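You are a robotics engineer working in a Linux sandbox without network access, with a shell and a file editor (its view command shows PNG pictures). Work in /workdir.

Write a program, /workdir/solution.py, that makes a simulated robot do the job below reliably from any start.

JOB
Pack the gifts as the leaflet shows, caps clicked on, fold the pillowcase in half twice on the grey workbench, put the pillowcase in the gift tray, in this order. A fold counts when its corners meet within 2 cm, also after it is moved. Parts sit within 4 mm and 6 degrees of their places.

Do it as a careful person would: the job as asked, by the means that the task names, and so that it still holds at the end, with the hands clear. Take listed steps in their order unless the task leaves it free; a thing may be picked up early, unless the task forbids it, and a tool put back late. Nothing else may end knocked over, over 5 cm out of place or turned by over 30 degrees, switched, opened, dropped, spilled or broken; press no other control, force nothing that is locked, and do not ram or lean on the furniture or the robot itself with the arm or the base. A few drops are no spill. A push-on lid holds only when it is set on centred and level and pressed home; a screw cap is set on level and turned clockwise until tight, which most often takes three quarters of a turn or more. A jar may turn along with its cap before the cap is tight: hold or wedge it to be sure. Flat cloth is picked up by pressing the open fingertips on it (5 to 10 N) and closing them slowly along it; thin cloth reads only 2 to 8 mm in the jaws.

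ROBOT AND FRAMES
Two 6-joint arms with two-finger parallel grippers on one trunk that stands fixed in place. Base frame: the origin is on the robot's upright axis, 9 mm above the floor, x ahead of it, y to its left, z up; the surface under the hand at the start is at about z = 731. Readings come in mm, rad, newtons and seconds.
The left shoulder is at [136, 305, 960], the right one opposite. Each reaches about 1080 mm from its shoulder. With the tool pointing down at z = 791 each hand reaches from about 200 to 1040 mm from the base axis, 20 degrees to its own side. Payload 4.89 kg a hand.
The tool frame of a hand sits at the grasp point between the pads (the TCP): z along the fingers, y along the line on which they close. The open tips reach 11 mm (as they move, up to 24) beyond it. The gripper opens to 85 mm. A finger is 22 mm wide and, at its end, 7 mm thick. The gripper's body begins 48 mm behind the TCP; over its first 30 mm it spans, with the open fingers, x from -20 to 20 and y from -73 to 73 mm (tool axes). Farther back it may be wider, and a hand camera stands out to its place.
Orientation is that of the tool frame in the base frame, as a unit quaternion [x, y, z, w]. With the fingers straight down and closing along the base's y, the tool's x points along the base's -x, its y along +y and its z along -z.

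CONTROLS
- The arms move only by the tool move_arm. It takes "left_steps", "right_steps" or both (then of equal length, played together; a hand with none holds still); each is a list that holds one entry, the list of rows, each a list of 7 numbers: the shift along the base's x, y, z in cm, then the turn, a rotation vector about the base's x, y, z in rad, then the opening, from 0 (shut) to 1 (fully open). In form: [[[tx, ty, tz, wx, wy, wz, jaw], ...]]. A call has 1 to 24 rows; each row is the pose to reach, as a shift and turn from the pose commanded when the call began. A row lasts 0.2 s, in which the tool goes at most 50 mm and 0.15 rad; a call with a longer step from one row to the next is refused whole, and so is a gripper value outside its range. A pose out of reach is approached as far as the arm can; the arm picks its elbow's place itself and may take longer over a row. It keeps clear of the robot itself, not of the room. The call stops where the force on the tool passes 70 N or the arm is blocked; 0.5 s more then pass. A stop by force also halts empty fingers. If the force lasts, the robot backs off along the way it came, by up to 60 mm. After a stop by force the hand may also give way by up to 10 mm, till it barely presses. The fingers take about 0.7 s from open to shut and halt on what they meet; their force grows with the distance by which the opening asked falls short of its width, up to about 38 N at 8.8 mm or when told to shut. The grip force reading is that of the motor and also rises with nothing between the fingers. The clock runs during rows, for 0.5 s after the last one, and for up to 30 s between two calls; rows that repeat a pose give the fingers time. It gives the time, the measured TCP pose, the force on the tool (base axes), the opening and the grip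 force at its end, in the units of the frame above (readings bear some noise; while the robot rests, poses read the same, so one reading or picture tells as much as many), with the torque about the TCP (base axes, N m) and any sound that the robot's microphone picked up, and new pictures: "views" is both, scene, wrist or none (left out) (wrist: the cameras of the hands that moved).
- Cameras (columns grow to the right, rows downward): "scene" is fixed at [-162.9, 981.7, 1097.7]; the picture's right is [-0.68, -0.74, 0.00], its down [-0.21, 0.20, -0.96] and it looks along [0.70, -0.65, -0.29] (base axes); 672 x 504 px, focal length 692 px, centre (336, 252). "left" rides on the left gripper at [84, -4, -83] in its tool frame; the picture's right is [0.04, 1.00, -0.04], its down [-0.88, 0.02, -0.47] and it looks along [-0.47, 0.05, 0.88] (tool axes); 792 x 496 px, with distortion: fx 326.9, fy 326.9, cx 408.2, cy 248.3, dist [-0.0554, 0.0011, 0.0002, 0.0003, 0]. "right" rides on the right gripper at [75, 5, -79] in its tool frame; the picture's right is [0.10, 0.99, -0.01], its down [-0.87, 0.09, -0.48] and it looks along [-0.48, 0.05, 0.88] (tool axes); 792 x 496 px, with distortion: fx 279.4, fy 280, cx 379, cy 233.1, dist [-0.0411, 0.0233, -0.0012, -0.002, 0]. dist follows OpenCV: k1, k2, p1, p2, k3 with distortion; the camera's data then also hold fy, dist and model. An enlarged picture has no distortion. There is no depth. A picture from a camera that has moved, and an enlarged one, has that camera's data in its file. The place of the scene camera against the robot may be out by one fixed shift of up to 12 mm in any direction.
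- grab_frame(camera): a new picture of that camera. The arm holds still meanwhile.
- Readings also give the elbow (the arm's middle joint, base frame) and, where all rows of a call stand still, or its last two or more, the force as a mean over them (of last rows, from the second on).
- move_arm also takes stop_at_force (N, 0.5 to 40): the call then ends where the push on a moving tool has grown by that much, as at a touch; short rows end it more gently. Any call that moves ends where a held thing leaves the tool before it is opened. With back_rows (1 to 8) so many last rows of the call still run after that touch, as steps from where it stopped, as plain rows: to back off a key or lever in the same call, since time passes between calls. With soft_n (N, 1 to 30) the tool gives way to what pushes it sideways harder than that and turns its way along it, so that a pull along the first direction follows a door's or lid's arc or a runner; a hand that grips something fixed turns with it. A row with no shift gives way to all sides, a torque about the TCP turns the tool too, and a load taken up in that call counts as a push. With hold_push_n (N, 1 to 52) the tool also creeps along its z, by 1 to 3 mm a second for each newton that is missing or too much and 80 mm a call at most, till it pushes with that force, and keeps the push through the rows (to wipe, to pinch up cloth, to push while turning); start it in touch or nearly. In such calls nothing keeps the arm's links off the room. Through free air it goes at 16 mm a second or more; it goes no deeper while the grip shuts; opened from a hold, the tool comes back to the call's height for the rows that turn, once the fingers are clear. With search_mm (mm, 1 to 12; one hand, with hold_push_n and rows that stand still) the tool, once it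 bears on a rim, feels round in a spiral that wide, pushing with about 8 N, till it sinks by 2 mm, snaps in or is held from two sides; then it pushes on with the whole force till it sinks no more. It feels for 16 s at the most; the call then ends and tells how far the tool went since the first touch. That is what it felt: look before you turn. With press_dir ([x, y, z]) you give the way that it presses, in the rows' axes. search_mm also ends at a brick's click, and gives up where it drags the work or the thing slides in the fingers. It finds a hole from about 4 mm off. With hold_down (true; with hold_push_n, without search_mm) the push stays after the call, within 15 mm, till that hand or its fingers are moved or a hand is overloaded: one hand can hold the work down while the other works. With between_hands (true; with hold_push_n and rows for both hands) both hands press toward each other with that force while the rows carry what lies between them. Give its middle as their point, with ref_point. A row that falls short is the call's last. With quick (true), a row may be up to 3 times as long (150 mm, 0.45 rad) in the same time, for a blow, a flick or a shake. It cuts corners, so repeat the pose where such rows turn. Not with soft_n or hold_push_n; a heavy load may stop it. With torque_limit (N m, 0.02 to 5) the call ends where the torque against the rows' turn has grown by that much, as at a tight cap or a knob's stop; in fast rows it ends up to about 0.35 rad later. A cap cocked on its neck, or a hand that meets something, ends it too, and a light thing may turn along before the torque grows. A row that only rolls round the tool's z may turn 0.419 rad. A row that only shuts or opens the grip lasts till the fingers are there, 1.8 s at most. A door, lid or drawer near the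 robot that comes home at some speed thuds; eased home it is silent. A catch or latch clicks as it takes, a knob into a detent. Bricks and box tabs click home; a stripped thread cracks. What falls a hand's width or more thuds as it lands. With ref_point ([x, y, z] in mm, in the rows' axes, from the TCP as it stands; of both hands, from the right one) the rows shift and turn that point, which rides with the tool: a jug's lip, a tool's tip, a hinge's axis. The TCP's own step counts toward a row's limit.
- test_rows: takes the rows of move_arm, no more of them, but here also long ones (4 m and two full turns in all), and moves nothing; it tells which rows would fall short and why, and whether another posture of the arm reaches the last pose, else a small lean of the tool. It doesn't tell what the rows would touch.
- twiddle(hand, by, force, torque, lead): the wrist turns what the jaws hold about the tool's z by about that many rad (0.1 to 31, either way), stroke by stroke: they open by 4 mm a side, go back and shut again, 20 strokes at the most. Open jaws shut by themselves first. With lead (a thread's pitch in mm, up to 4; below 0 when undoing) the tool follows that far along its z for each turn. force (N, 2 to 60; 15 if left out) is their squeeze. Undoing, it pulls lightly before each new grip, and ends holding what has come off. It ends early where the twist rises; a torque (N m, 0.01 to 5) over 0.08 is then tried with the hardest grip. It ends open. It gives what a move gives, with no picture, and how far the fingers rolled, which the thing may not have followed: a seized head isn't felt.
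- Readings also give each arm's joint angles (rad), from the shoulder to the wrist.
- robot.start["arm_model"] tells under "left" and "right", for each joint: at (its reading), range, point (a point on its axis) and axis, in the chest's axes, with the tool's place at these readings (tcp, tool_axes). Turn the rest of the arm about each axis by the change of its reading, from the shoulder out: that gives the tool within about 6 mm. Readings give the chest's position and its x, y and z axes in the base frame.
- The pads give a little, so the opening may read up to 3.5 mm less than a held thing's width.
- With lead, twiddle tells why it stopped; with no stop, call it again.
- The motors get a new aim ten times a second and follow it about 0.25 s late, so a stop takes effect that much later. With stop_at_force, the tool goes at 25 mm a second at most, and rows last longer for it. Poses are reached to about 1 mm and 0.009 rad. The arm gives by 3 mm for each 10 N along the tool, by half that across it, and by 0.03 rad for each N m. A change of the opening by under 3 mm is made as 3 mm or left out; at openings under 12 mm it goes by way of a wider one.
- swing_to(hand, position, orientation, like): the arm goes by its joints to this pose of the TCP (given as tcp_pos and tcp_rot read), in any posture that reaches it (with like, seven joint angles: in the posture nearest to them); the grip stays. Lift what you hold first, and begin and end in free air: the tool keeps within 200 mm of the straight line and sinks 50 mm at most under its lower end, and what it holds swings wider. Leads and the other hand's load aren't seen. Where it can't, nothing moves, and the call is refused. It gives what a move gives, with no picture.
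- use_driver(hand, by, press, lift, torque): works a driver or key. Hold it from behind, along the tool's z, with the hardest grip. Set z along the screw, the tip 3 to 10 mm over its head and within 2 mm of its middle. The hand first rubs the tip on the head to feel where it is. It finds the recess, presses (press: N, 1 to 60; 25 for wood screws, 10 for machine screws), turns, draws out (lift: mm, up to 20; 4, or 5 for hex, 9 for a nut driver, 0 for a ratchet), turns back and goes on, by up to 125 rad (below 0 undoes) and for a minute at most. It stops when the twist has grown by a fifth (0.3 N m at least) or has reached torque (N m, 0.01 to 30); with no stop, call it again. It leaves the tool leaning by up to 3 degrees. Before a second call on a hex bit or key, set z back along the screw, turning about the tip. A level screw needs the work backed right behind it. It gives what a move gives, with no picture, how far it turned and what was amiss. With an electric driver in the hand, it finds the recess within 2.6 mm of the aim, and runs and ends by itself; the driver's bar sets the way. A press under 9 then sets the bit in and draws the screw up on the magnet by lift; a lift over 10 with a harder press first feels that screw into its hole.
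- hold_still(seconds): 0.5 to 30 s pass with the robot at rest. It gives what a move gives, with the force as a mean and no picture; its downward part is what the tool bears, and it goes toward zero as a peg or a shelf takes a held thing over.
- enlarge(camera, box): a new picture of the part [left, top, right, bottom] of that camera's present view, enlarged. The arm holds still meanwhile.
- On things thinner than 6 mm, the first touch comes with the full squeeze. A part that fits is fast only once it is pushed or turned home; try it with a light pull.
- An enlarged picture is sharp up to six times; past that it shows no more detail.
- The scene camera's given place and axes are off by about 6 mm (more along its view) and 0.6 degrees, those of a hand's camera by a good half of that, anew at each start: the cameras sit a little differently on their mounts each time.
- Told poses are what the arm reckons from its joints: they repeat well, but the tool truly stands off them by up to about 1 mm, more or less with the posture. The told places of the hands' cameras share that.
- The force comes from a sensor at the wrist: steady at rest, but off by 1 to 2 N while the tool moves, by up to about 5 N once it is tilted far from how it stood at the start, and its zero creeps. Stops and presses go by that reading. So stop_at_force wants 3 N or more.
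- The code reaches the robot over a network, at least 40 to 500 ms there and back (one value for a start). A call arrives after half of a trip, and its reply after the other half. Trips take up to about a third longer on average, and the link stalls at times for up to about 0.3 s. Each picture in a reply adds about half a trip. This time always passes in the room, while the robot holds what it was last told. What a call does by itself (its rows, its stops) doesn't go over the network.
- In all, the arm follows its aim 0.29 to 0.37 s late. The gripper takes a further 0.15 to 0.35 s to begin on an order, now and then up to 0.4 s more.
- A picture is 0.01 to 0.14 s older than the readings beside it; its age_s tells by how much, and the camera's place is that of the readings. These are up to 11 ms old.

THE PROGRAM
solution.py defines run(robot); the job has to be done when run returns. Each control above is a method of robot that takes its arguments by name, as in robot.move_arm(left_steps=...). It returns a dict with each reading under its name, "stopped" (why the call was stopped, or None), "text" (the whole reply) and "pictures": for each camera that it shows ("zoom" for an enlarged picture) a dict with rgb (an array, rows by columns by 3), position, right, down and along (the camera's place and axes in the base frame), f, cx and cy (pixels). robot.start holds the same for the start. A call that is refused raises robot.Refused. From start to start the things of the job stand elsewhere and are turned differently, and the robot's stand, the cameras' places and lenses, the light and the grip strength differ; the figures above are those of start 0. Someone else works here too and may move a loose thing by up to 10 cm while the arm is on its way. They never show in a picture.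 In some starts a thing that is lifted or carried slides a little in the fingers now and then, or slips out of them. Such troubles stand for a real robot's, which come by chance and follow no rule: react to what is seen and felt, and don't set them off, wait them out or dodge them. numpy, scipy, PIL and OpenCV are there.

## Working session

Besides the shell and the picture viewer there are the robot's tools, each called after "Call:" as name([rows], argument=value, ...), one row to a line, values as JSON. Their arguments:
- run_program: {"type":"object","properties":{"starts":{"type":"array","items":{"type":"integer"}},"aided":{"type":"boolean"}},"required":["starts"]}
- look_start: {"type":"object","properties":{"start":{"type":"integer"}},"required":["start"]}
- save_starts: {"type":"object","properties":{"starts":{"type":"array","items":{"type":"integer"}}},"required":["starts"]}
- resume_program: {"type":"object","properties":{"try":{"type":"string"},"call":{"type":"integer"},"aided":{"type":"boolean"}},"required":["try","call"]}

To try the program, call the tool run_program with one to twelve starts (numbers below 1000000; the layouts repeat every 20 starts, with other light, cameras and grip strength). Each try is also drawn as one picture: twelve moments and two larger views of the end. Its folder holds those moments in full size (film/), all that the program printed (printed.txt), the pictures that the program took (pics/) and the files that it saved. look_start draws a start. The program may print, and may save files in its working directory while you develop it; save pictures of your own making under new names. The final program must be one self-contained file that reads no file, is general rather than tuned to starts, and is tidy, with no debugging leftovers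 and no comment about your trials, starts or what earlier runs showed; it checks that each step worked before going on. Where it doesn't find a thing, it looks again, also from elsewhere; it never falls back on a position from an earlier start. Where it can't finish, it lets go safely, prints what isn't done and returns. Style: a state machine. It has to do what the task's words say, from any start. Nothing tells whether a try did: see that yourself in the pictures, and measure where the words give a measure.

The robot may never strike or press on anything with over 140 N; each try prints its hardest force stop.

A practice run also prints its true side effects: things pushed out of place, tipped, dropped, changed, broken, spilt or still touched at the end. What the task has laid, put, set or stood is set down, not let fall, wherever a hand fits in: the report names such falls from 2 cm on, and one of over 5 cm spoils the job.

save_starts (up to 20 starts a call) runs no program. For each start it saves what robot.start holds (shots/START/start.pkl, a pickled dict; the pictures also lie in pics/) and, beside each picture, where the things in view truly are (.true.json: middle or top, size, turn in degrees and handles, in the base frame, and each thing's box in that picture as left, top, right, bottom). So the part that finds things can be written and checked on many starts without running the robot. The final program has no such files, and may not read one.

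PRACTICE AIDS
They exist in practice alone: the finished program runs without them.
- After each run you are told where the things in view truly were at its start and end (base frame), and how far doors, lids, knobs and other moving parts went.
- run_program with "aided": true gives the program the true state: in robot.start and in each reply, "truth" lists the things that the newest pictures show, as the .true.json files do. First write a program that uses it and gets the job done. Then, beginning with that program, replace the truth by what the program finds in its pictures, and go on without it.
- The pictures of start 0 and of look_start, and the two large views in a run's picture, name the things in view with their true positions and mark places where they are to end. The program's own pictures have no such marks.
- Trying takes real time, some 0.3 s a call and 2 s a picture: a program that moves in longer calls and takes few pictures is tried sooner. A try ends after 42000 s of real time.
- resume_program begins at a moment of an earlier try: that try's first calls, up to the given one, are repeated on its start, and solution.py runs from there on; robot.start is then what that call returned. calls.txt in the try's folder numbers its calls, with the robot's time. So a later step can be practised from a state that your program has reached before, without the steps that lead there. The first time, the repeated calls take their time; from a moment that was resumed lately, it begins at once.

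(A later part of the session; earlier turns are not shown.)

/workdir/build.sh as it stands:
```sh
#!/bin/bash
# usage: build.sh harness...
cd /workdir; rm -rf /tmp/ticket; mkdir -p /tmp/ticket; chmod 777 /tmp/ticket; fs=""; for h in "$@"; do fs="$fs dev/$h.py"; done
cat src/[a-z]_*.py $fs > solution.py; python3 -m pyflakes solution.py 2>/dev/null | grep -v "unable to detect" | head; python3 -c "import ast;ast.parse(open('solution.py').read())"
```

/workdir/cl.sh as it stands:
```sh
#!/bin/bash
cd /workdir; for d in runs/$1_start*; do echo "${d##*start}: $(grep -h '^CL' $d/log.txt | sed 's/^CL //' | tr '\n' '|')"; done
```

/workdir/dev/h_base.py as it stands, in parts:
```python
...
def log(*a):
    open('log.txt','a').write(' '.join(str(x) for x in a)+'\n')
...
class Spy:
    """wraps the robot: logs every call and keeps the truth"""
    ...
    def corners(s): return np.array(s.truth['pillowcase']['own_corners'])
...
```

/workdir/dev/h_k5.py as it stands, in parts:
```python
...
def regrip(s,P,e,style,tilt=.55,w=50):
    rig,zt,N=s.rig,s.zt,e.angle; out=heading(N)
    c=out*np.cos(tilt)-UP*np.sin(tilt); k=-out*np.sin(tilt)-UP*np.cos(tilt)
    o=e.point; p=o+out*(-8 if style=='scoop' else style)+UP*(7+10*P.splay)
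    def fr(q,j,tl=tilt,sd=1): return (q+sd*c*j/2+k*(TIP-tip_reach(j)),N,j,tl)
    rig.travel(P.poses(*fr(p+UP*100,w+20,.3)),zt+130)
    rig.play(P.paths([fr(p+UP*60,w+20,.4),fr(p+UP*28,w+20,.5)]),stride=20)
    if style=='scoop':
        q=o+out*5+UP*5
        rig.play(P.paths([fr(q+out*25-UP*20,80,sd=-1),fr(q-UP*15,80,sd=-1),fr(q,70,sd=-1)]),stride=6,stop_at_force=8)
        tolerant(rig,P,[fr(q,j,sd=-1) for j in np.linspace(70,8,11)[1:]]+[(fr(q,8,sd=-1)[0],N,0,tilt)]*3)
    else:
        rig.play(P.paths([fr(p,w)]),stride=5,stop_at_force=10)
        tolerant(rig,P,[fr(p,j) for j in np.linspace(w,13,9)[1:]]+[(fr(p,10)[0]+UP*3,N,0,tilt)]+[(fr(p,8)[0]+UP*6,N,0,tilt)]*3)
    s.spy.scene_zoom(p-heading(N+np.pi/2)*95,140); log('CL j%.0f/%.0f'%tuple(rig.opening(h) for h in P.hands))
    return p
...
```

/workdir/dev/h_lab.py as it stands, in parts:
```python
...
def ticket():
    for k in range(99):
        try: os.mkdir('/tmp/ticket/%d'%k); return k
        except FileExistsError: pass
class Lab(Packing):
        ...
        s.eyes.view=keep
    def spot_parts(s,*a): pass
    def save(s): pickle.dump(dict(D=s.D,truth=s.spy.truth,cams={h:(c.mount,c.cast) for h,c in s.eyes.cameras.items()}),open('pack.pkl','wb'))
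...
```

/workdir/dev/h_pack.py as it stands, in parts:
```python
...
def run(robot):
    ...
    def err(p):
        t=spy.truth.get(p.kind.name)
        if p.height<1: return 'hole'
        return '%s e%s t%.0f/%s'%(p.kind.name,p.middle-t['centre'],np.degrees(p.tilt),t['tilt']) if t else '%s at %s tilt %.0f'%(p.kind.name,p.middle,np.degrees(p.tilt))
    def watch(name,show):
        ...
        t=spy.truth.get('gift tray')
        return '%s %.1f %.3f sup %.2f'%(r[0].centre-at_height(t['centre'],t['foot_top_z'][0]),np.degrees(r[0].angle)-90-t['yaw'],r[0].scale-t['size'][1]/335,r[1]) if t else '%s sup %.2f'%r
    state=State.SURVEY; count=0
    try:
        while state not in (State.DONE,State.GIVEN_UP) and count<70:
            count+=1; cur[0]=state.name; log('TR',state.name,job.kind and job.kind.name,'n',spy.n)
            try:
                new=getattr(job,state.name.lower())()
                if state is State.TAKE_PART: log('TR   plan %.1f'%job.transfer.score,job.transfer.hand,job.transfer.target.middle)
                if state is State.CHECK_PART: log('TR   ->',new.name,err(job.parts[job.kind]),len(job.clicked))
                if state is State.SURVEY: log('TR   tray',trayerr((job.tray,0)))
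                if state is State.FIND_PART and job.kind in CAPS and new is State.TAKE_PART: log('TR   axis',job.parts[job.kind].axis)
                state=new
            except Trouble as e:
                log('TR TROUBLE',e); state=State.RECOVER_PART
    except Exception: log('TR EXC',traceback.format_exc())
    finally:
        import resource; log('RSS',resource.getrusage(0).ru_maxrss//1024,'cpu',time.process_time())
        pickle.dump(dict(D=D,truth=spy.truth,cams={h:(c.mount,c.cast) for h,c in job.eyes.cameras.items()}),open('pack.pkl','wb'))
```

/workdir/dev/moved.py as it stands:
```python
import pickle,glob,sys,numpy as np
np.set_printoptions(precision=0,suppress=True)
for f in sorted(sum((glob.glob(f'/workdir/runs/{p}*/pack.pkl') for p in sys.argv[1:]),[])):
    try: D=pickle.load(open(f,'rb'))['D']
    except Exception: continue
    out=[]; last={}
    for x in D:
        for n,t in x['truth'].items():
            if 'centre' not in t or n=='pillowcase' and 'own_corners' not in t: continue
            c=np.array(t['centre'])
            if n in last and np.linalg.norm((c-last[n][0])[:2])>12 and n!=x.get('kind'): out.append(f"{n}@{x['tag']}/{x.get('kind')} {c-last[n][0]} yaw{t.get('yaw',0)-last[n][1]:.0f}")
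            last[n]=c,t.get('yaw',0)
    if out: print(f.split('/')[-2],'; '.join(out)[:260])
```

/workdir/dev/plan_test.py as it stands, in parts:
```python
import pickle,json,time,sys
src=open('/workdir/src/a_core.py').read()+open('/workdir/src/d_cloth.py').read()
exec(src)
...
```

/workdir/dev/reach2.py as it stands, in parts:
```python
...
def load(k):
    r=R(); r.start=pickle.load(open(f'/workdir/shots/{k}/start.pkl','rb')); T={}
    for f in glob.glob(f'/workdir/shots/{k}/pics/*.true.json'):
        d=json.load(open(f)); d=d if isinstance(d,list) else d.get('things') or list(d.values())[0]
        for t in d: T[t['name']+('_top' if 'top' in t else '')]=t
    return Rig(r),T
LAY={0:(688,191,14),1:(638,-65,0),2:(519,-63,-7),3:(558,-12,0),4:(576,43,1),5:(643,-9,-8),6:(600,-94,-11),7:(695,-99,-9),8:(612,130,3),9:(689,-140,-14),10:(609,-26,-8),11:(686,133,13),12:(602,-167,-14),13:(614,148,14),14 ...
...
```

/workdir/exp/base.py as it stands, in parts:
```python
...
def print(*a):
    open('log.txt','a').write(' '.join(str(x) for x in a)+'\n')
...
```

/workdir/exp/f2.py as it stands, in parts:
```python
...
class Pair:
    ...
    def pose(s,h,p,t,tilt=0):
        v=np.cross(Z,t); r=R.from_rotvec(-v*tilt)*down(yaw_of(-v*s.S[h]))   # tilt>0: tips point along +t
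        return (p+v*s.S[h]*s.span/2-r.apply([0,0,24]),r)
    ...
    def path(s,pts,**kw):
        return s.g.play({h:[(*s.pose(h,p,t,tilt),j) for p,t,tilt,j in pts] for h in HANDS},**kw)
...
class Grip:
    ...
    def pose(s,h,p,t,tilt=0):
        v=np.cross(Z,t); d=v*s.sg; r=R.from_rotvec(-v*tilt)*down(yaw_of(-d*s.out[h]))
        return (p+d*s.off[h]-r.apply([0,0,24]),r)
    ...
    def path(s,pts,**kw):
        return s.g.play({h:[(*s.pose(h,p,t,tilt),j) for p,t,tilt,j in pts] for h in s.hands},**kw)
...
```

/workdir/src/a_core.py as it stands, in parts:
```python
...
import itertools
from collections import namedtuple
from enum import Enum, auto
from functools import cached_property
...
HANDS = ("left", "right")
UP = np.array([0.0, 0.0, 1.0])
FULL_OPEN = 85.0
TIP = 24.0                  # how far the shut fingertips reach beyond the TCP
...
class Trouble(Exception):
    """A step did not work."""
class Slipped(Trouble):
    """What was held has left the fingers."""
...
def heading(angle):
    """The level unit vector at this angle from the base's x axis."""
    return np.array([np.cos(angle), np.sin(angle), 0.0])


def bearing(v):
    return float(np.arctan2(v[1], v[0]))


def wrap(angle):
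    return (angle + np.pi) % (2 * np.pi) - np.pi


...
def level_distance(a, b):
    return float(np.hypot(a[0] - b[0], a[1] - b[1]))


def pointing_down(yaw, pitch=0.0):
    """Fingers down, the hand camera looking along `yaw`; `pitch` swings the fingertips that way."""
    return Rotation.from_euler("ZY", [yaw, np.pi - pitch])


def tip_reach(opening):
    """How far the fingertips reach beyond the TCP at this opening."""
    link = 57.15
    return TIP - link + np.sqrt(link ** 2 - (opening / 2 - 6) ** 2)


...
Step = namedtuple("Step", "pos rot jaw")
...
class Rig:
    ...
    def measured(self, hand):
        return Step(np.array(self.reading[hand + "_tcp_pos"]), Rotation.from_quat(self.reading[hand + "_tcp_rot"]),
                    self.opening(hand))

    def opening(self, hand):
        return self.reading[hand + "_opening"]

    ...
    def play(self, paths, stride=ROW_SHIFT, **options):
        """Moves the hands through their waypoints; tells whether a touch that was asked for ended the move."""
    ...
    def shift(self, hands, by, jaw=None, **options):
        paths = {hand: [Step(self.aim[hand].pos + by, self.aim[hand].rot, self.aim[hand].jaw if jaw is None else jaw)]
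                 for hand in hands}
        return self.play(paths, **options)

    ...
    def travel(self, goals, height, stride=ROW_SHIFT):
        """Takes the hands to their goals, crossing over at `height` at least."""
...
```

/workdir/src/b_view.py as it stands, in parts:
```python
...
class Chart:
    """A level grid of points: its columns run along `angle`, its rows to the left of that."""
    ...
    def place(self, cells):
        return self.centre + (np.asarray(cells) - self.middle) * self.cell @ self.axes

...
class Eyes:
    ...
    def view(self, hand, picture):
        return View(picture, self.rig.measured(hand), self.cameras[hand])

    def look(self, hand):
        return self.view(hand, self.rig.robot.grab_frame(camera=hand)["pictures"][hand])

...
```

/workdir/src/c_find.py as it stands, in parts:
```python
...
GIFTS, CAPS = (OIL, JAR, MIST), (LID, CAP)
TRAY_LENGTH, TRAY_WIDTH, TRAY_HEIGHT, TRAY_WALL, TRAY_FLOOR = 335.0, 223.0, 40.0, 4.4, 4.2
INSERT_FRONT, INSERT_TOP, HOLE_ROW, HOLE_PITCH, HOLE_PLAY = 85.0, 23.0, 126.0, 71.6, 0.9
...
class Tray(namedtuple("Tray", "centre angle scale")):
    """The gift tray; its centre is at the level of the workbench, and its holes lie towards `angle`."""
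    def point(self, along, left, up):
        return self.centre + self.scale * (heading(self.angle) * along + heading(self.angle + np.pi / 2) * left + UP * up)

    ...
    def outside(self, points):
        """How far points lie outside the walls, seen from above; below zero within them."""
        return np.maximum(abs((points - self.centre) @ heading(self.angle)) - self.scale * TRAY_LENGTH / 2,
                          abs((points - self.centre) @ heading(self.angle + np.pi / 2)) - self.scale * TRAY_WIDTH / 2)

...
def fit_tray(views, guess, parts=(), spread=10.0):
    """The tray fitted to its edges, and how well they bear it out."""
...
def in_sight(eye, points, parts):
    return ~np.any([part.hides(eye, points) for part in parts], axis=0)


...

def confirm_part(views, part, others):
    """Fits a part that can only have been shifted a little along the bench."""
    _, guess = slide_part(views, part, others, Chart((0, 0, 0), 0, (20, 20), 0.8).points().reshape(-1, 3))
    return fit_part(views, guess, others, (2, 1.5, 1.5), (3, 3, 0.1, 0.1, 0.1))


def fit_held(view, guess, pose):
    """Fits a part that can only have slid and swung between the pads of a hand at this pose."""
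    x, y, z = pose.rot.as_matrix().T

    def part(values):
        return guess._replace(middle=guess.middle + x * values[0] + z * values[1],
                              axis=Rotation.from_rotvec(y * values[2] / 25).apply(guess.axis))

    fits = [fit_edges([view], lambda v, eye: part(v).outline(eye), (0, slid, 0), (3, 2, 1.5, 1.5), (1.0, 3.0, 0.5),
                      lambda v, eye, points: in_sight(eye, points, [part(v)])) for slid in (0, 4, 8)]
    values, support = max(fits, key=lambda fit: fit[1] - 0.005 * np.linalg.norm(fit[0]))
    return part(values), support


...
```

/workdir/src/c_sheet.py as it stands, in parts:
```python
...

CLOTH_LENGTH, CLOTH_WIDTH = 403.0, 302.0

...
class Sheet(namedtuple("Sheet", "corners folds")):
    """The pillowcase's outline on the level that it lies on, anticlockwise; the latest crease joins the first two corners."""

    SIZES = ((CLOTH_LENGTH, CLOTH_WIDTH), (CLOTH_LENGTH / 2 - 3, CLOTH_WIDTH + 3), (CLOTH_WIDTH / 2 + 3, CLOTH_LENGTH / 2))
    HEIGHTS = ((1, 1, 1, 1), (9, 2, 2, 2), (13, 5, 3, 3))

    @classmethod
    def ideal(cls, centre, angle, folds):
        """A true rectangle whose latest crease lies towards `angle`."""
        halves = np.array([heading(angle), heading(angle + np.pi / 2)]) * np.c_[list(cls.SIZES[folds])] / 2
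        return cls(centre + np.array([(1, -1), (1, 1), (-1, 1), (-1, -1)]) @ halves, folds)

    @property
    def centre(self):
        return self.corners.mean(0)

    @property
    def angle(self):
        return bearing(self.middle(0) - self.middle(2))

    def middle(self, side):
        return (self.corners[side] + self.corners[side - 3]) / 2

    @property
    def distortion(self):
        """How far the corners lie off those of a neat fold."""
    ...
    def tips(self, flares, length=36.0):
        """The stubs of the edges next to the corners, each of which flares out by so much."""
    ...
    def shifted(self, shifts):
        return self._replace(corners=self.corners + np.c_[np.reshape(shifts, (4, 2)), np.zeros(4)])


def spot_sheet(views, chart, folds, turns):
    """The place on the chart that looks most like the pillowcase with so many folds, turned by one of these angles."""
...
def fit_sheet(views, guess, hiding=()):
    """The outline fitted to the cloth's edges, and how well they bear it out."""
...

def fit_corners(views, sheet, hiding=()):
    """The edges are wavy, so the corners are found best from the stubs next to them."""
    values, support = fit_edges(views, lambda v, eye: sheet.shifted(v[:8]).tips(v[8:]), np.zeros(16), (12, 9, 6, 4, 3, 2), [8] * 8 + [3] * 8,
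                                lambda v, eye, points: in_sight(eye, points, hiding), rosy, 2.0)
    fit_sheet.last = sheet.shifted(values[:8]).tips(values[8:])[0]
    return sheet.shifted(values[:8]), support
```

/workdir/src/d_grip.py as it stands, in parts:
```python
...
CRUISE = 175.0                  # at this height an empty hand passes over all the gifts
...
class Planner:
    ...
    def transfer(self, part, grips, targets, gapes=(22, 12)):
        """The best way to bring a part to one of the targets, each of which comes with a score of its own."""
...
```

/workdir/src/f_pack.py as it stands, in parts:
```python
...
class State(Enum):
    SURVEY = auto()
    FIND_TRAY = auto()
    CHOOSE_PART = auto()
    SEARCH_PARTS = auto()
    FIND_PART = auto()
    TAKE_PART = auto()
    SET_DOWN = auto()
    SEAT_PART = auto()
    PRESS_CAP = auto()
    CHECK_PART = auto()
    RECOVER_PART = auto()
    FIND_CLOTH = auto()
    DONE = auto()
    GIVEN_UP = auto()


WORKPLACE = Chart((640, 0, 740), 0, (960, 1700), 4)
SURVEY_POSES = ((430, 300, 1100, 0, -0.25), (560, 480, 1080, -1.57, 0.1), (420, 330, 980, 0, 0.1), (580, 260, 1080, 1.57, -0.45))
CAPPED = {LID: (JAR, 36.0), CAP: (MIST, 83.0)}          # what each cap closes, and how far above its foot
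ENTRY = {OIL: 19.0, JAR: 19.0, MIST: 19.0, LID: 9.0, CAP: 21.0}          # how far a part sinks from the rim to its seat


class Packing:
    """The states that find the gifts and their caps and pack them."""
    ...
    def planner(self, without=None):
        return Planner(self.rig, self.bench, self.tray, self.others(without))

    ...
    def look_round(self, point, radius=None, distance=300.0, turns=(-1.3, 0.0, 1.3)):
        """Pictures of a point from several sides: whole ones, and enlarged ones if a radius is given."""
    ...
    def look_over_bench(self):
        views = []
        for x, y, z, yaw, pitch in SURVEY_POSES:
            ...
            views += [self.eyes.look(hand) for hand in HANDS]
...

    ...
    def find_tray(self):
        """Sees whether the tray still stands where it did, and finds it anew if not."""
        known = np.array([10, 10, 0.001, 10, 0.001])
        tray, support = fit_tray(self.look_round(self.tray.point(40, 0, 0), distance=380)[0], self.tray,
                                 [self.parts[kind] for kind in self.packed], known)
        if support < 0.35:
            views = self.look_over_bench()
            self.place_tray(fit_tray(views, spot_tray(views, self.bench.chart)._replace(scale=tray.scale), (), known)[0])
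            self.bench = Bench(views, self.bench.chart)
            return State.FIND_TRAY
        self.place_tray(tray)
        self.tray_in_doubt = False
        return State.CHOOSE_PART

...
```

```bash
cd /workdir && ls src src_old | head -20 && python3 dev/moved.py 02 030 031 | grep -c "pillowcase@"; python3 - <<'E'
import pickle
d=pickle.load(open('/workdir/runs/041_start0/pack.pkl','rb')) if __import__('os').path.exists('/workdir/runs/041_start0/pack.pkl') else None
if d: print(d['truth']['pillowcase']); print([x['tag'] for x in d['D']])
E
ls runs | tail -12; ./cl.sh 041 | cut -c1-420 | head -5
```

```text
src:
a_core.py
b_view.py
c_find.py
c_sheet.py
d_grip.py
e_cloth.py
f_pack.py

src_old:
a_core.py
b_view.py
c_find.py
c_sheet.py
d_grip.py
e_cloth.py
f_pack.py
1
{'name': 'pillowcase', 'centre': [683.0, -185.0, 741.0], 'corners': [[783.0, -253.0, 736.0], [719.0, -71.0, 736.0], [597.0, -121.0, 765.0], [662.0, -299.0, 755.0]], 'top_z': 768.0, 'own_corners': [[783.0, -243.0, 739.0], [782.0, -252.0, 737.0], [783.0, -253.0, 736.0], [759.0, -256.0, 741.0]], 'lies_open': 0.25}
['dn', 'strip0', 'pleat', 'folded0', 'grip', 're', 'grip', 'tray']
041_start0
041_start1
041_start11
041_start13
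041_start14
041_start15
041_start17
041_start19
041_start3
041_start4
041_start5
041_start8
0: 0 25 78 4|dn 7,4 8,4|strip0 7,3 7,5|pleat L-6 D8 j4/3 g38/13|f2 16,-4 7,1 -2,8 z4 h39 a27 G21|j10/4 16,-5 7,2 -2,9 z4 h45 a20 G23|re 16,-4 8,0 12,3 z4 h38 a25 G16|j7/8 18,-7 9,0 11,4 z4 h55 a18 G19|tray 26,-7 23,2 24,3 z5 h37 a25 G27|s1.00|
1: -0.012 0 78 4|dn 7,0 7,0|strip0 8,0 8,0|pleat L-3 D9 j4/3 g41/17|f2 15,-2 8,4 0,10 z6 h26 a26 G19|j10/4 15,1 6,8 -3,14 z6 h47 a20 G22|re 15,3 10,13 6,18 z6 h25 a26 G20|j6/4 12,4 8,19 5,24 z5 h42 a20 G25|tray 14,4 14,16 13,16 z5 h34 a25 G22|s0.94|
11: -0.025 0 78 4|dn 6,3 5,4|strip0 5,2 5,4|pleat L-5 D7 j4/3 g43/43|f2 14,-1 5,3 -3,10 z7 h37 a26 G21|j12/5 12,-2 4,3 -2,11 z7 h42 a20 G20|re 13,-1 14,-3 8,9 z7 h37 a26 G15|j8/4 13,-1 14,-2 9,10 z7 h47 a19 G15|tray 14,-1 20,-6 19,1 z6 h40 a26 G21|s0.95|
13: 0 25 78 7|dn 8,2 8,2|strip0 9,2 9,2|pleat L-8 D6 j7/3 g10/21|f2 12,-2 8,4 0,10 z7 h39 a27 G18|j8/4 15,-2 11,4 3,10 z7 h46 a19 G18|re 13,-4 11,13 11,13 z6 h37 a26 G18|j6/10 16,-4 10,8 18,7 z7 h45 a19 G20|tray 12,3 9,14 25,5 z6 h45 a25 G27|s1.07|
14: -0.04 0 78 4|dn 4,0 4,6|strip0 4,1 4,6|pleat L7 D12 j5/3 g14/21|f2 7,3 5,-7 -5,2 z5 h39 a25 G13|j11/10 9,1 7,-7 -2,1 z5 h51 a18 G12|re 14,0 14,-9 11,0 z6 h40 a24 G17|j9/6 14,7 14,0 12,9 z6 h57 a17 G16|tray 27,40 32,34 32,47 z4 h38 a24 G57|s0.98|
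```

```bash
cd /workdir && cat > src/e_cloth.py <<'E'


# ---------------------------------------------------------------- planning folds

Line = namedtuple("Line", "point angle")        # where a pinch lies, and the direction in which its jaws close
Frame = namedtuple("Frame", "point angle jaw tilt", defaults=(0.0, 0.0))        # the same, with the wrists leaning that way
# The cloth hangs from the height `hang`; it is laid from `touch` down over the distance `run`, the wrists leaning ahead.
Drape = namedtuple("Drape", "hang touch run hang_tilt tilt")
LOOK_HEIGHT = 170.0
EDGE_INSET = 22.0               # from a side edge of the cloth to the hand next to it
STACK_PIN = 58.0                # from the second crease to where the folded cloth is held


class Pinch(dict):
    """Both hands side by side on a pleat; for each its offset along the pleat and how far its wrist leans outwards."""

    def poses(self, point, angle, jaw=0.0, tilt=0.0):
        """The hands' poses with the shut fingertips on the line and the cameras on the outside."""
        along = heading(angle + np.pi / 2)
        middle = np.mean([offset for offset, _ in self.values()])
        poses = {}
        for hand, (offset, splay) in self.items():
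            rot = Rotation.from_rotvec(along * tilt) * pointing_down(angle - np.sign(offset - middle) * np.pi / 2, splay)
            poses[hand] = Step(point + along * offset - rot.apply(UP * TIP), rot, jaw)
        return poses

    def paths(self, frames):
        poses = [self.poses(*frame) for frame in frames]
        return {hand: [pose[hand] for pose in poses] for hand in self}


class Fold(namedtuple("Fold", "pinch start end drape")):
    """The cloth is pinched up along the new crease, lifted till both halves hang together, and laid down again."""

    BACK_OFF = 25.0

    def hover(self, height, jaw=FULL_OPEN):
        return Frame(self.start.point + UP * height, self.start.angle, jaw)

    def lifting(self):
        return [self.hover(self.drape.hang, 0.0)]

    def crossing(self):
        """Takes the hanging cloth to where the laying begins."""
        top = self.lifting()[-1]
        begin = self.end.point - heading(self.end.angle) * self.drape.run + UP * self.drape.hang
        turn = wrap(self.end.angle - top.angle)
        return [Frame(top.point + (begin - top.point) * s, top.angle + turn * s, 0.0, top.tilt + (self.drape.hang_tilt - top.tilt) * s)
                for s in (0.25, 0.5, 0.75, 1.0)]

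    def laying(self, count=16):
        """Lowers the cloth on a slant, so that it trails flat behind the hands."""
        end, drape = self.end, self.drape
        begin, low = end.point - heading(end.angle) * drape.run + UP * drape.touch, end.point + UP * 13
        return [Frame(begin + (low - begin) * s, end.angle, 0.0, drape.hang_tilt + (drape.tilt - drape.hang_tilt) * s)
                for s in np.linspace(0, 1, count + 1)]

    def leaving(self, jaw=28.0):
        """Opens the jaws and draws them off the cloth."""
        loose, away = self.end.point + UP * 18, heading(self.end.angle) * self.BACK_OFF + UP * 10
        points = [loose + away * s for s in (0, 0, 0, 1 / 3, 2 / 3, 1)] + [loose + away + UP * 40, loose + UP * 110]
        return [Frame(point, self.end.angle, jaw, self.drape.tilt) for point in points]

    def margin(self, rig, floor):
        """The least margin of the arms along the way; it gives up early once that is under `floor`."""
        least = np.inf
        for frame in reversed([self.hover(LOOK_HEIGHT), *self.lifting(), *self.crossing()[1::2], *self.laying(2)[1:], *self.leaving()[-2:]]):
            least = min(least, rig.margin(self.pinch.poses(*frame)))
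            if least < floor:
                break
        return least


class Haul(Fold):
    """The folded cloth is taken by its crease, peeled off the bench without dragging its corners, and laid down again."""

    BACK_OFF = 10.0

    def lifting(self):
        return [Frame(self.start.point + UP * height - heading(self.start.angle) * back, self.start.angle, 0.0, tilt)
                for height, back, tilt in ((50, 15, 0.2), (100, 50, 0.3), (self.drape.hang, 90, 0.5))]


def roomiest(rig, options, enough=20.0):
    """Of (cost, folds in a row) options, the first fold of the one whose margin is best for its cost."""
    best, best_score = None, -np.inf
    for cost, folds in sorted(options, key=lambda option: option[0]):
        margin = enough
        for fold in folds:
            if margin > max(best_score + cost, 0):
                margin = min(margin, fold.margin(rig, max(best_score + cost, 0)))
        if margin > max(best_score + cost, 0):
            best, best_score = folds[0], margin - cost
    if best is None:
        raise Trouble("the arms cannot reach where the pillowcase has to go")
    return best


def strip_fold(middle, angle, end):
    """Halves a strip whose open edge has this middle and direction."""
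    return Fold(Pinch(right=(-EDGE_INSET, 0), left=(-152, 0)), Line(middle, angle), end, Drape(150, 150, 210, 0.5, 0.5))


def stack_places(place):
    """Where the open edge of the folded cloth may come to lie, with the costs; `place` is the middle of the free room."""
    ahead, left = heading(place.angle), heading(place.angle + np.pi / 2)
    return [(forward / 10 + abs(aside) / 10, Line(place.point + ahead * (forward - 120) + left * (aside - 97), place.angle + np.pi))
            for forward, aside in itertools.product((0, 30, 60), (0, 40, -40))]


def first_fold(rig, sheet, place):
    """Chooses how far to turn and shift the cloth while it hangs, so that both arms can work on both folds."""
    length, width = sheet.size
    ahead, left = heading(place.angle), heading(place.angle + np.pi / 2)
    depth, span = length / 2, width / 2 - EDGE_INSET
    pinch = Pinch(left=(-span, 0), right=(span, 0))
    options = []
    for run, hang_tilt, back, turn in itertools.product((1.23, 1.08), (0.5, 0.65, 0.8), (20, 0, 35), np.radians([66, 58, 74, 50])):
        angle = place.angle + np.pi - turn
        crease, side = heading(angle), heading(angle + np.pi / 2)
        middle = place.point - ahead * back - left * 25
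        open_edge = middle - crease * depth / 2
        overhang = back + abs(crease @ ahead) * depth / 2 + abs(side @ ahead) * width / 2 - length / 2
        options.append((max(overhang, 0) + (hang_tilt - 0.5) * 20 + (1.23 - run) * 40,
                        [Fold(pinch, Line(sheet.centre, sheet.angle + np.pi), Line(middle + crease * depth / 2, angle),
                              Drape(depth, depth, depth * run, hang_tilt, 0.5)),
                         strip_fold(open_edge, bearing(side), Line(open_edge + side * 60, bearing(side)))]))
    return roomiest(rig, options, 30.0)


def second_fold(rig, sheet, place):
    angle = bearing(sheet.corners[3] - sheet.corners[2])
    return roomiest(rig, [(cost, [strip_fold(sheet.middle(2), angle, end)]) for cost, end in stack_places(place)])


def haul(rig, sheet, ends, run):
    """Takes the folded cloth to one of these (cost, line) ends; the wrists lean as far as the arms' reach asks for."""
    out = heading(sheet.angle)
    start = Line(sheet.middle(1) + out * ((sheet.middle(0) - sheet.middle(1)) @ out - STACK_PIN + 5), sheet.angle)
    return roomiest(rig, [(cost + 30 * (left + right) + 15 * (abs(hang_tilt - 0.5) + abs(tilt - 0.35)),
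                           [Haul(Pinch(right=(-EDGE_INSET - 4, right), left=(-169, left)), start, end._replace(point=end.point + UP * 2),
                                 Drape(163, 108, run, hang_tilt, tilt))])
                          for (cost, end), left, right, hang_tilt, tilt
                          in itertools.product(ends, (0, 0.15, 0.3, 0.45), (0, 0.15), (0.5, 0.3, 0.7), (0.35, 0.2, 0.05))])


def haul_to_tray(rig, sheet, tray):
    """The corners stay clear of the right wall and of the insert; the first crease may touch the left wall."""
    front = TRAY_WALL - TRAY_LENGTH / 2
    aside = min(101.0, (TRAY_WIDTH / 2 - TRAY_WALL) * tray.scale - 10)
    end = tray.point(front + 80 / tray.scale, -aside / tray.scale, TRAY_FLOOR)
    return haul(rig, sheet, [(0.0, Line(end, tray.angle + np.pi))], (INSERT_FRONT - front) * tray.scale - 112)
E
python3 - <<'E'
s=open('/workdir/src/c_sheet.py').read()
s=s.replace("    fit_sheet.last = sheet.shifted(values[:8]).tips(values[8:])[0]\n","")
s=s.replace("CLOTH_LENGTH, CLOTH_WIDTH = 403.0, 302.0","CLOTH_LENGTH, CLOTH_WIDTH = 410.0, 302.0")
s=s.replace("(CLOTH_LENGTH / 2 - 3, CLOTH_WIDTH + 3), (CLOTH_WIDTH / 2 + 3, CLOTH_LENGTH / 2))","(CLOTH_LENGTH / 2 - 6, CLOTH_WIDTH + 6), (CLOTH_WIDTH / 2 + 3, CLOTH_LENGTH / 2 + 3))")
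s=s.replace('''    @property
    def distortion''','''    @property
    def size(self):
        return level_distance(self.middle(0), self.middle(2)), level_distance(self.middle(1), self.middle(3))

    @property
    def distortion''')
s+='''

def find_sheet(views, guess, hiding=()):
    """Finds the pillowcase near a guess, and makes sure that it has the shape that its folds should give it."""
    chart = Chart(guess.centre, guess.angle, np.add(guess.size, 300), 4)
    sheet, support = fit_sheet(views, spot_sheet(views, chart, guess.folds, np.radians(np.arange(-30, 31, 3))), hiding)
    if guess.folds < 2:
        sheet, support = fit_corners(views, sheet)
    if support < 0.4 or sheet.distortion > 25:
        raise Trouble("the pillowcase does not lie as it should")
    return sheet
'''
s=s.replace("def fit_corners(views, sheet, hiding=()):","def fit_corners(views, sheet):").replace('''[8] * 8 + [3] * 8,
                                lambda v, eye, points: in_sight(eye, points, hiding), rosy, 2.0)''','''[8] * 8 + [3] * 8,
                                colour=rosy, slack=2.0)''')
open('/workdir/src/c_sheet.py','w').write(s)
p=open('/workdir/src/f_pack.py').read()
p=p.replace("""    FIND_CLOTH = auto()
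    DONE = auto()
    GIVEN_UP = auto()
""","""    FIND_CLOTH = auto()
    FOLD_ONCE = auto()
    FOLD_TWICE = auto()
    CHECK_FOLDS = auto()
    SQUARE_UP = auto()
    LAY_IN_TRAY = auto()
    CHECK_TRAY = auto()
    RECOVER_CLOTH = auto()
    GIVE_UP = auto()
    WITHDRAW = auto()
    END = auto()
""")
open('/workdir/src/f_pack.py','w').write(p)
c=open('/workdir/src/a_core.py').read()
c=c.replace("from collections import namedtuple\n","from collections import Counter, namedtuple\nfrom contextlib import suppress\n")
open('/workdir/src/a_core.py','w').write(c)
E
cat > src/g_job.py <<'E'


class Job(Packing):
    """The states that fold the pillowcase and lay it in the tray, and the loop that runs all states."""

    MOST_VISITS = 12            # to one state, for one thing

    def __init__(self, robot):
        super().__init__(robot)
        self.sheet = None           # the pillowcase as it was last seen or laid
        self.place = None           # the middle of the free room on the bench, and the way ahead there
        self.fold = None            # the fold or haul that is under way

    def hover(self, fold, height):
        """Takes both hands over a pinch and gives their pictures."""
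        self.rig.travel(fold.pinch.poses(*fold.hover(height)), self.level + height)
        return [self.eyes.look(hand) for hand in HANDS]

    def rest(self):
        self.rig.travel({hand: self.planner().rest(hand) for hand in HANDS}, self.level + CRUISE)

    def approach(self, plan):
        """Measures the cloth from above the planned pinch, plans anew, and makes sure from close by that it is still there."""
        self.sheet = find_sheet(self.hover(plan(self.sheet), LOOK_HEIGHT + (0 if self.sheet.folds else 35)), self.sheet)
        fold = plan(self.sheet)
        seen, support = fit_sheet(self.hover(fold, 80), self.sheet)
        if support < 0.3 or level_distance(seen.centre, self.sheet.centre) > 15:
            raise Trouble("the pillowcase has been moved")
        self.fold = fold

    def gather(self, opening, push, rows):
        """Presses the open fingertips on the cloth and closes them along it."""
        rig, fold = self.rig, self.fold
        rig.play(fold.pinch.paths([fold.hover(height + tip_reach(opening) - TIP, opening) for height in (80, 80, 12)]), stride=25)
        rig.play({hand: [rig.aim[hand]._replace(jaw=jaw) for jaw in [opening] * 4 + [*np.linspace(opening, 0, rows + 1)]]
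                  for hand in HANDS}, hold_push_n=push)
        rig.shift(HANDS, UP * (4 + 0.4 * push))

    def scoop(self, opening=80.0, push=4.0):
        """Pins the folded cloth with one finger of each hand, while the other one sweeps the crease up against it."""
        rig, fold = self.rig, self.fold
        out = heading(fold.start.angle)
        low = fold.start.point + out * (opening / 2 - 5) + UP * (12 + tip_reach(opening) - TIP)
        rig.play(fold.pinch.paths([Frame(low + UP * 24 - out * 3, fold.start.angle, opening, 0.05)]), stride=25)
        rig.play(fold.pinch.paths([Frame(low, fold.start.angle, opening, 0.05)]), stride=8)
        sweep = [(out * (max(jaw, 10) - opening) / 2, jaw) for jaw in [opening] * 4 + [*np.linspace(opening, 10, 17), 0.0]]
        with suppress(Slipped):     # layers that slide over each other are felt as a slip
            rig.play({hand: [Step(rig.aim[hand].pos + by, rig.aim[hand].rot, jaw) for by, jaw in sweep] for hand in HANDS}, hold_push_n=push)
        rig.shift(HANDS, 0 * UP, 0.0)
        rig.shift(HANDS, UP * (4 + 0.4 * push))

    def hang(self):
        """Lifts the pinched cloth and takes it to where the laying begins."""
        for frames in (self.fold.lifting(), self.fold.crossing()):
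            if min(self.rig.opening(hand) for hand in HANDS) < 1:
                raise Slipped("the pillowcase is not in the fingers")
            self.rig.play(self.fold.pinch.paths(frames), stride=25)

    def lay(self, folds):
        """Lays the hanging cloth down and lets go of it."""
        rig, fold = self.rig, self.fold
        rig.play(fold.pinch.paths(fold.laying()[:-3]), stride=25)
        rig.play(fold.pinch.paths(fold.laying()[-3:]), stride=8, stop_at_force=10)
        rig.play(fold.pinch.paths(fold.leaving()))
        trail = Sheet.SIZES[folds][0] / 2 - (STACK_PIN if isinstance(fold, Haul) else 17)
        aside = -Sheet.SIZES[2][1] / 2 if folds == 2 else 0.0
        self.sheet = Sheet.ideal(fold.end.point - heading(fold.end.angle) * trail + heading(fold.end.angle + np.pi / 2) * aside,
                                 fold.end.angle, folds)
        self.fold = None

    def find_cloth(self):
        """Looks over the whole bench for the pillowcase, and goes on according to its folds."""
        views = self.look_over_bench()
        folds, angle = (self.sheet.folds, self.sheet.angle) if self.sheet else (0, 0.0)
        turns = np.radians(np.arange(-45, 46, 3) if folds else np.arange(-90, 90, 3))
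        self.sheet, _ = fit_sheet(views, spot_sheet(views, self.bench.chart, folds, angle + turns))
        self.rest()
        if self.tray.outside(self.sheet.centre) < 0:
            return State.CHECK_TRAY
        return (State.FOLD_ONCE, State.FOLD_TWICE, State.CHECK_FOLDS)[folds]

    def fold_once(self):
        sheet = self.sheet
        self.place = Line(sheet.centre + heading(sheet.angle + np.pi / 2) * max(245 - self.tray.outside(sheet.centre), 0), sheet.angle)
        self.approach(lambda sheet: first_fold(self.rig, sheet, self.place))
        self.gather(opening=48, push=8, rows=1)
        self.hang()
        self.lay(folds=1)
        return State.FOLD_TWICE

    def fold_twice(self):
        self.approach(lambda sheet: second_fold(self.rig, sheet, self.place))
        self.gather(opening=75, push=14, rows=4)
        self.hang()
        self.lay(folds=2)
        return State.CHECK_FOLDS

    def squaring(self, sheet):
        return haul(self.rig, sheet, [(cost, end._replace(point=end.point - heading(end.angle) * 35)) for cost, end in stack_places(self.place)], 165)

    def check_folds(self):
        self.sheet = find_sheet(self.hover(self.squaring(self.sheet), LOOK_HEIGHT), self.sheet)
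        return State.LAY_IN_TRAY

    def square_up(self):
        """Hanging from its crease once more, the folded cloth evens out."""
        self.approach(self.squaring)
        self.scoop()
        self.hang()
        self.lay(folds=2)
        return State.CHECK_FOLDS

    def lay_in_tray(self):
        self.approach(lambda sheet: haul_to_tray(self.rig, sheet, self.tray))
        self.scoop()
        self.hang()
        tray, support = fit_tray([self.eyes.look(hand) for hand in HANDS], self.tray, list(self.parts.values()), STANDING_TRAY)
        if support < 0.25 or level_distance(tray.centre, self.tray.centre) > 6:
            self.tray_in_doubt = True
            raise Trouble("the tray is not where it was")
        self.lay(folds=2)
        return State.CHECK_TRAY

    def check_tray(self):
        """Sees whether the pillowcase lies folded within the walls of the tray."""
        views, _ = self.look_round(self.sheet.centre, distance=330)
        self.sheet = find_sheet(views, self.sheet, [self.tray, *self.parts.values()])
        if self.tray.outside(self.sheet.corners).max() > 12:
            raise Trouble("the pillowcase hangs over the tray's wall")
        return State.WITHDRAW

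    def recover_cloth(self):
        """Lays what the hands still hold on the bench, and lifts them clear."""
        rig, fold = self.rig, self.fold
        if fold and max(rig.opening(hand) for hand in HANDS) > 1 and all(rig.aim[hand].jaw == 0 for hand in HANDS) \
                and rig.aim["right"].pos[2] > self.level + 100:
            self.fold = fold._replace(end=fold.start) if isinstance(fold, Haul) else fold
            rig.play(self.fold.pinch.paths(self.fold.crossing()[-1:]), stride=25)
            self.lay(min(self.sheet.folds + 1, 2))
        self.fold = None
        rig.shift(HANDS, UP * 5, 60.0)
        rig.shift(HANDS, UP * max(self.level + CRUISE - rig.aim["right"].pos[2], 0), stride=25)
        self.rest()
        return State.FIND_TRAY if self.tray_in_doubt else State.FIND_CLOTH

    def give_up(self):
        """Tells what is left to do, sets down what the hands hold and lets go of it."""
        undone = [f"pack the {kind.name}" for kind in GIFTS + CAPS if kind not in self.packed]
        undone += ["fold the pillowcase in half", "fold it in half again", "lay it neatly in the gift tray"][self.sheet.folds if self.sheet else 0:]
        print("Not done: " + "; ".join(undone) + ".")
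        holding = [hand for hand in HANDS if self.rig.aim[hand].jaw == 0 and self.rig.opening(hand) > 1]
        if holding:
            self.rig.shift(holding, UP * (self.level + TIP - min(self.rig.aim[hand].pos[2] for hand in holding)), stride=4, stop_at_force=5)
            self.rig.shift(holding, UP * 2, FULL_OPEN)
        return State.WITHDRAW

    def withdraw(self):
        if self.tray:
            self.rest()
        return State.END

    def work(self):
        state, visits = State.SURVEY, Counter()
        while state is not State.END:
            visits[state, self.kind] += 1
            if visits[state, self.kind] > self.MOST_VISITS:
                state = State.GIVE_UP
            try:
                state = getattr(self, state.name.lower())()
            except Trouble as trouble:
                print(f"{state.name}: {trouble}")
                recovery = State.RECOVER_CLOTH if len(self.packed) == len(GIFTS + CAPS) else State.RECOVER_PART
                state = {State.GIVE_UP: State.WITHDRAW, State.WITHDRAW: State.END}.get(state, recovery)


def run(robot):
    Job(robot).work()
E
python3 - <<'E'
p=open('/workdir/src/f_pack.py').read()
p=p.replace("""        known = np.array([10, 10, 0.001, 10, 0.001])
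""","").replace("for kind in self.packed], known)","for kind in self.packed], STANDING_TRAY)").replace("(), known)[0])","(), STANDING_TRAY)[0])")
p=p.replace("CAPPED = {","STANDING_TRAY = np.array([10, 10, 0.001, 10, 0.001])        # a tray of known size can only shift and turn on the bench\nCAPPED = {")
open('/workdir/src/f_pack.py','w').write(p)
E
cat > dev/reach5.py <<'E'
from reach2 import *
import time
for k,(x,y,a) in LAY.items():
    a=np.radians(a); c=np.array([x,y,735.]); A,L=heading(a),heading(a+np.pi/2); out=[]; t=time.time()
    try:
        P=Line(c,a); f=first_fold(rig,Sheet.ideal(c,a,0),P); out.append('f1 m%.0f turn %.0f run %.0f ht %.2f'%(f.margin(rig,-999),np.degrees(a+np.pi-f.end.angle),f.drape.run,f.drape.hang_tilt))
        f=second_fold(rig,Sheet.ideal(f.end.point-heading(f.end.angle)*82,f.end.angle,1),P); out.append('f2 m%.0f %s'%(f.margin(rig,-999),(f.end.point-c)@np.array([A,L]).T))
        s=Sheet.ideal(f.end.point+A*60+L*104,f.end.angle,2)
        for sc in(.93,1.09):
            f=haul_to_tray(rig,s,Tray(c-A*17-L*368,a,sc)); out.append('tr m%.0f %s %s'%(f.margin(rig,-999),[v[1] for v in f.pinch.values()],f.drape[3:]))
    except Trouble as e: out.append(str(e))
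    print(k,' | '.join(out),'%.1fs'%(time.time()-t))
E
python3 dev/reach5.py
```

```text
0 f1 m68 turn 66 run 252 ht 0.50 | the arms cannot reach where the pillowcase has to go 0.0s
1 f1 m64 turn 66 run 252 ht 0.50 | the arms cannot reach where the pillowcase has to go 0.0s
2 f1 m77 turn 66 run 252 ht 0.50 | the arms cannot reach where the pillowcase has to go 0.0s
3 f1 m79 turn 66 run 252 ht 0.50 | the arms cannot reach where the pillowcase has to go 0.0s
4 f1 m73 turn 66 run 252 ht 0.50 | the arms cannot reach where the pillowcase has to go 0.0s
5 f1 m70 turn 66 run 252 ht 0.50 | the arms cannot reach where the pillowcase has to go 0.0s
6 f1 m66 turn 66 run 252 ht 0.50 | the arms cannot reach where the pillowcase has to go 0.0s
7 f1 m32 turn 58 run 252 ht 0.65 | the arms cannot reach where the pillowcase has to go 0.1s
8 f1 m64 turn 66 run 252 ht 0.50 | the arms cannot reach where the pillowcase has to go 0.0s
9 f1 m30 turn 58 run 252 ht 0.80 | the arms cannot reach where the pillowcase has to go 0.2s
10 f1 m72 turn 66 run 252 ht 0.50 | the arms cannot reach where the pillowcase has to go 0.0s
11 f1 m77 turn 66 run 252 ht 0.50 | the arms cannot reach where the pillowcase has to go 0.0s
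12 f1 m42 turn 66 run 252 ht 0.65 | the arms cannot reach where the pillowcase has to go 0.1s
13 f1 m75 turn 66 run 252 ht 0.50 | the arms cannot reach where the pillowcase has to go 0.0s
14 f1 m75 turn 66 run 252 ht 0.50 | the arms cannot reach where the pillowcase has to go 0.0s
15 f1 m68 turn 66 run 252 ht 0.50 | the arms cannot reach where the pillowcase has to go 0.0s
16 f1 m69 turn 66 run 252 ht 0.50 | the arms cannot reach where the pillowcase has to go 0.0s
17 f1 m76 turn 66 run 252 ht 0.50 | the arms cannot reach where the pillowcase has to go 0.1s
18 f1 m77 turn 66 run 252 ht 0.50 | the arms cannot reach where the pillowcase has to go 0.1s
19 f1 m74 turn 66 run 252 ht 0.50 | the arms cannot reach where the pillowcase has to go 0.1s
```

```bash
cd /workdir && python3 - <<'E'
p=open('/workdir/src/e_cloth.py').read()
p=p.replace("""    angle = bearing(sheet.corners[3] - sheet.corners[2])
    return roomiest(rig, [(cost, [strip_fold(sheet.middle(2), angle, end)]) for cost, end in stack_places(place)])""",
"""    angle = bearing(sheet.corners[2] - sheet.corners[3])
    middle = sheet.middle(2) - heading(angle) * LAY_ALLOWANCE
    return roomiest(rig, [(cost, [strip_fold(middle, angle, end)]) for cost, end in stack_places(place)])""")
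p=p.replace("STACK_PIN = 58.0 ","LAY_ALLOWANCE = 3.5             # off the middle, since the two halves do not bend alike as they are laid\nSTACK_PIN = 58.0 ")
open('/workdir/src/e_cloth.py','w').write(p)
E
python3 dev/reach5.py
```

```text
0 f1 m68 turn 66 run 252 ht 0.50 | f2 m40 [-120.  -97.] | tr m51 [0, 0] (0.5, 0.35) | tr m48 [0, 0] (0.5, 0.35) 0.1s
1 f1 m64 turn 66 run 252 ht 0.50 | f2 m39 [-120.  -97.] | tr m21 [0, 0] (0.7, 0.35) | tr m33 [0, 0.15] (0.7, 0.35) 0.1s
2 f1 m77 turn 66 run 252 ht 0.50 | f2 m41 [-120.  -97.] | tr m20 [0, 0] (0.5, 0.05) | tr m7 [0.15, 0] (0.5, 0.05) 0.1s
3 f1 m79 turn 66 run 252 ht 0.50 | f2 m41 [-120.  -97.] | tr m23 [0, 0] (0.5, 0.35) | tr m20 [0, 0] (0.5, 0.2) 0.1s
4 f1 m73 turn 66 run 252 ht 0.50 | f2 m41 [-120.  -97.] | tr m40 [0, 0] (0.5, 0.35) | tr m31 [0, 0] (0.5, 0.35) 0.0s
5 f1 m70 turn 66 run 252 ht 0.50 | f2 m41 [-120.  -97.] | tr m50 [0, 0] (0.5, 0.35) | tr m30 [0, 0] (0.5, 0.35) 0.0s
6 f1 m66 turn 66 run 252 ht 0.50 | f2 m41 [-120.  -97.] | tr m27 [0, 0] (0.5, 0.2) | tr m20 [0, 0] (0.5, 0.05) 0.1s
7 f1 m32 turn 58 run 252 ht 0.65 | f2 m38 [-120.  -97.] | tr m29 [0, 0.15] (0.7, 0.35) | tr m33 [0, 0.3] (0.7, 0.35) 0.2s
8 f1 m64 turn 66 run 252 ht 0.50 | f2 m41 [-120.  -97.] | tr m53 [0, 0] (0.5, 0.35) | tr m52 [0, 0] (0.5, 0.35) 0.0s
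9 f1 m30 turn 58 run 252 ht 0.80 | f2 m38 [-120.  -97.] | tr m20 [0, 0.15] (0.7, 0.35) | tr m22 [0, 0.3] (0.7, 0.35) 0.3s
10 f1 m72 turn 66 run 252 ht 0.50 | f2 m41 [-120.  -97.] | tr m24 [0, 0] (0.5, 0.35) | tr m35 [0, 0] (0.5, 0.2) 0.0s
11 f1 m77 turn 66 run 252 ht 0.50 | f2 m39 [-120.  -97.] | tr m43 [0, 0] (0.5, 0.35) | tr m40 [0, 0] (0.5, 0.35) 0.0s
12 f1 m42 turn 66 run 252 ht 0.65 | f2 m40 [-120.  -97.] | tr m36 [0, 0.15] (0.7, 0.2) | tr m18 [0, 0.15] (0.7, 0.2) 0.2s
13 f1 m75 turn 66 run 252 ht 0.50 | f2 m40 [-120.  -97.] | tr m43 [0, 0] (0.5, 0.35) | tr m40 [0, 0] (0.5, 0.35) 0.0s
14 f1 m75 turn 66 run 252 ht 0.50 | f2 m39 [-120.  -97.] | tr m46 [0, 0] (0.5, 0.35) | tr m43 [0, 0] (0.5, 0.35) 0.0s
15 f1 m68 turn 66 run 252 ht 0.50 | f2 m41 [-120.  -97.] | tr m53 [0, 0] (0.5, 0.35) | tr m33 [0, 0] (0.5, 0.35) 0.0s
16 f1 m69 turn 66 run 252 ht 0.50 | f2 m41 [-120.  -97.] | tr m46 [0, 0] (0.5, 0.2) | tr m18 [0, 0] (0.5, 0.2) 0.1s
17 f1 m76 turn 66 run 252 ht 0.50 | f2 m40 [-120.  -97.] | tr m39 [0, 0] (0.5, 0.35) | tr m34 [0, 0] (0.5, 0.35) 0.1s
18 f1 m77 turn 66 run 252 ht 0.50 | f2 m41 [-120.  -97.] | tr m26 [0, 0] (0.5, 0.35) | tr m24 [0, 0] (0.5, 0.2) 0.1s
19 f1 m74 turn 66 run 252 ht 0.50 | f2 m41 [-120.  -97.] | tr m40 [0, 0] (0.5, 0.35) | tr m34 [0, 0] (0.5, 0.35) 0.0s
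```

```bash
cd /workdir && cat > dev/h_job.py <<'E'

import pickle,traceback,os
LIMIT=7000; SKIP=False
def ticket():
    for k in range(99):
        try: os.mkdir('/tmp/ticket/%d'%k); return k
        except FileExistsError: pass
def pts(Q): return ' '.join('%d,%d'%(round(q[0]),round(q[1])) for q in Q)
class Dev(Job):
    def __init__(s,robot):
        s.spy=Spy(robot); super().__init__(s.spy); s.D=[]; s.tag='start'; s.i=ticket(); view=s.eyes.view; s.last=''
        def keep(hand,p):
            m=s.rig.measured(hand); q=dict(p); q['jpg']=cv2.imencode('.jpg',q.pop('rgb'),[1,97,cv2.IMWRITE_JPEG_SAMPLING_FACTOR,cv2.IMWRITE_JPEG_SAMPLING_FACTOR_444])[1]
            s.D.append(dict(tag=s.tag,kind=s.kind and s.kind.name,n=s.spy.n,hand=hand,pic=q,tcp=m.pos,rot=m.rot.as_quat(),jaw=m.jaw,truth=dict(s.spy.truth),zoom=p.get('dist') is None,tray=s.tray and tuple(s.tray),
                            sheet=s.sheet and tuple(s.sheet),parts={k.name:(v.middle,v.axis) for k,v in s.parts.items() if v},held=s.held and (s.held.middle,s.held.axis)))
            return view(hand,p)
        s.eyes.view=keep
        for st in State:
            if hasattr(s,st.name.lower()): setattr(s,st.name.lower(),s.wrapped(st,getattr(s,st.name.lower())))
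        def err(p):
            t=s.spy.truth.get(p.kind.name)
            if p.height<1: return 'hole'
            return '%s e%s t%.0f/%s'%(p.kind.name,p.middle-t['centre'],np.degrees(p.tilt),t['tilt']) if t else '%s at %s tilt %.0f'%(p.kind.name,p.middle,np.degrees(p.tilt))
        s.err=err
        for n in ('spot_part','confirm_part','fit_held'): s.watch(n,lambda r,n=n:log('TR  ',n[:4],(err(r[0]) if r[0] else 'none')+' sc %.2f'%r[1]))
        s.watch('fit_tray',lambda r:(log('FT',r[0].centre,'%.2f'%r[1]),s.tag=='LAY_IN_TRAY' and log('CL t%.2f/%.0f'%(r[1],level_distance(r[0].centre,s.tray.centre)))))
        def sup(r): s.sup=r[1]; log('FS',r[0].centre,'%.2f d%.0f'%(r[1],r[0].distortion))
        s.watch('fit_sheet',sup); s.watch('fit_corners',sup); s.watch('find_sheet',s.report)
    def watch(s,name,show):
        f=globals()[name]
        def g(*a,**k):
            r=f(*a,**k); show(r); return r
        globals()[name]=g
    def gap(s):
        C=s.spy.corners(); return np.linalg.norm(C[:,None]-C[None],axis=2).max()
    def report(s,sh):
        text='s%.2f d%.0f %.0fx%.0f'%(s.sup,sh.distortion,*sh.size)
        if 'pillowcase' in s.spy.truth:
            C=s.spy.corners(); A=np.array([-heading(sh.angle),heading(sh.angle+np.pi/2)]).T
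            if sh.folds==0: text='e'+pts([(sh.centre-C.mean(0))@A])
            if sh.folds==1: text=pts((C[:2]-C[:1:-1])@A)
            if sh.folds==2: text='%s G%.0f (%s)'%(pts((C[:3]-C[3])@A),s.gap(),text); log('ST',s.tag,pts((sh.corners-C[3])@A),'|',pts((C[:3]-C[3])@A),'%.1f'%np.degrees(wrap(sh.angle-s.place.angle-np.pi)))
        if sh.folds<2 or s.tag.startswith('CHECK'): log('CL',s.tag[-4:],text)
    def wrapped(s,st,f):
        def g():
            s.tag=st.name; log('TR',st.name,s.kind and s.kind.name,'n',s.spy.n)
            try: new=f()
            except Trouble as e: log('TR TROUBLE',e); s.kind or log('CL TROUBLE',st.name,str(e)[:60]); raise
            if st is State.TAKE_PART and s.transfer: log('TR   plan %.1f'%s.transfer.score,s.transfer.hand,s.transfer.target.middle)
            if st is State.CHECK_PART: log('TR   ->',new.name,s.err(s.parts[s.kind]),len(s.clicked))
            return new
        return g
    def hang(s):
        log('CL j%.0f/%.0f'%(s.rig.opening('right'),s.rig.opening('left'))+(' %s %s'%([v[1] for v in s.fold.pinch.values()],s.fold.drape[3:]) if s.tag=='LAY_IN_TRAY' else '').replace(' [0, 0]','').replace(' (0.5, 0.35)',''))
        super().hang()
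    def spot_parts(s,*a):
        if not SKIP: super().spot_parts(*a)
    def place_tray(s,tray):
        if SKIP: s.tray=tray
        else: super().place_tray(tray)
    def choose_part(s):
        if SKIP: s.packed=set(GIFTS+CAPS); log('CL x%.2f'%s.tray.scale)
        return super().choose_part()
def run(robot):
    s=Dev(robot)
    try: s.work()
    except Exception: log('TR EXC',traceback.format_exc()); log('CL EXC',traceback.format_exc()[-200:].replace('\n',' '))
    finally:
        import resource; log('RSS',resource.getrusage(0).ru_maxrss//1024,'cpu',time.process_time())
        pickle.dump(dict(D=s.D,truth=s.spy.truth,cams={h:(c.mount,c.cast) for h,c in s.eyes.cameras.items()}),open('pack.pkl','wb'))
E
cat > dev/x1.py <<'E'
SKIP=True
class Dev(Dev):
    squared=0
    def check_folds(s):
        r=super().check_folds(); s.squared+=1
        return State.SQUARE_UP if s.squared<2 and (s.i%2 or s.gap()>19) else r
E
./build.sh h_base h_job x1
```

```text
(no output)
```

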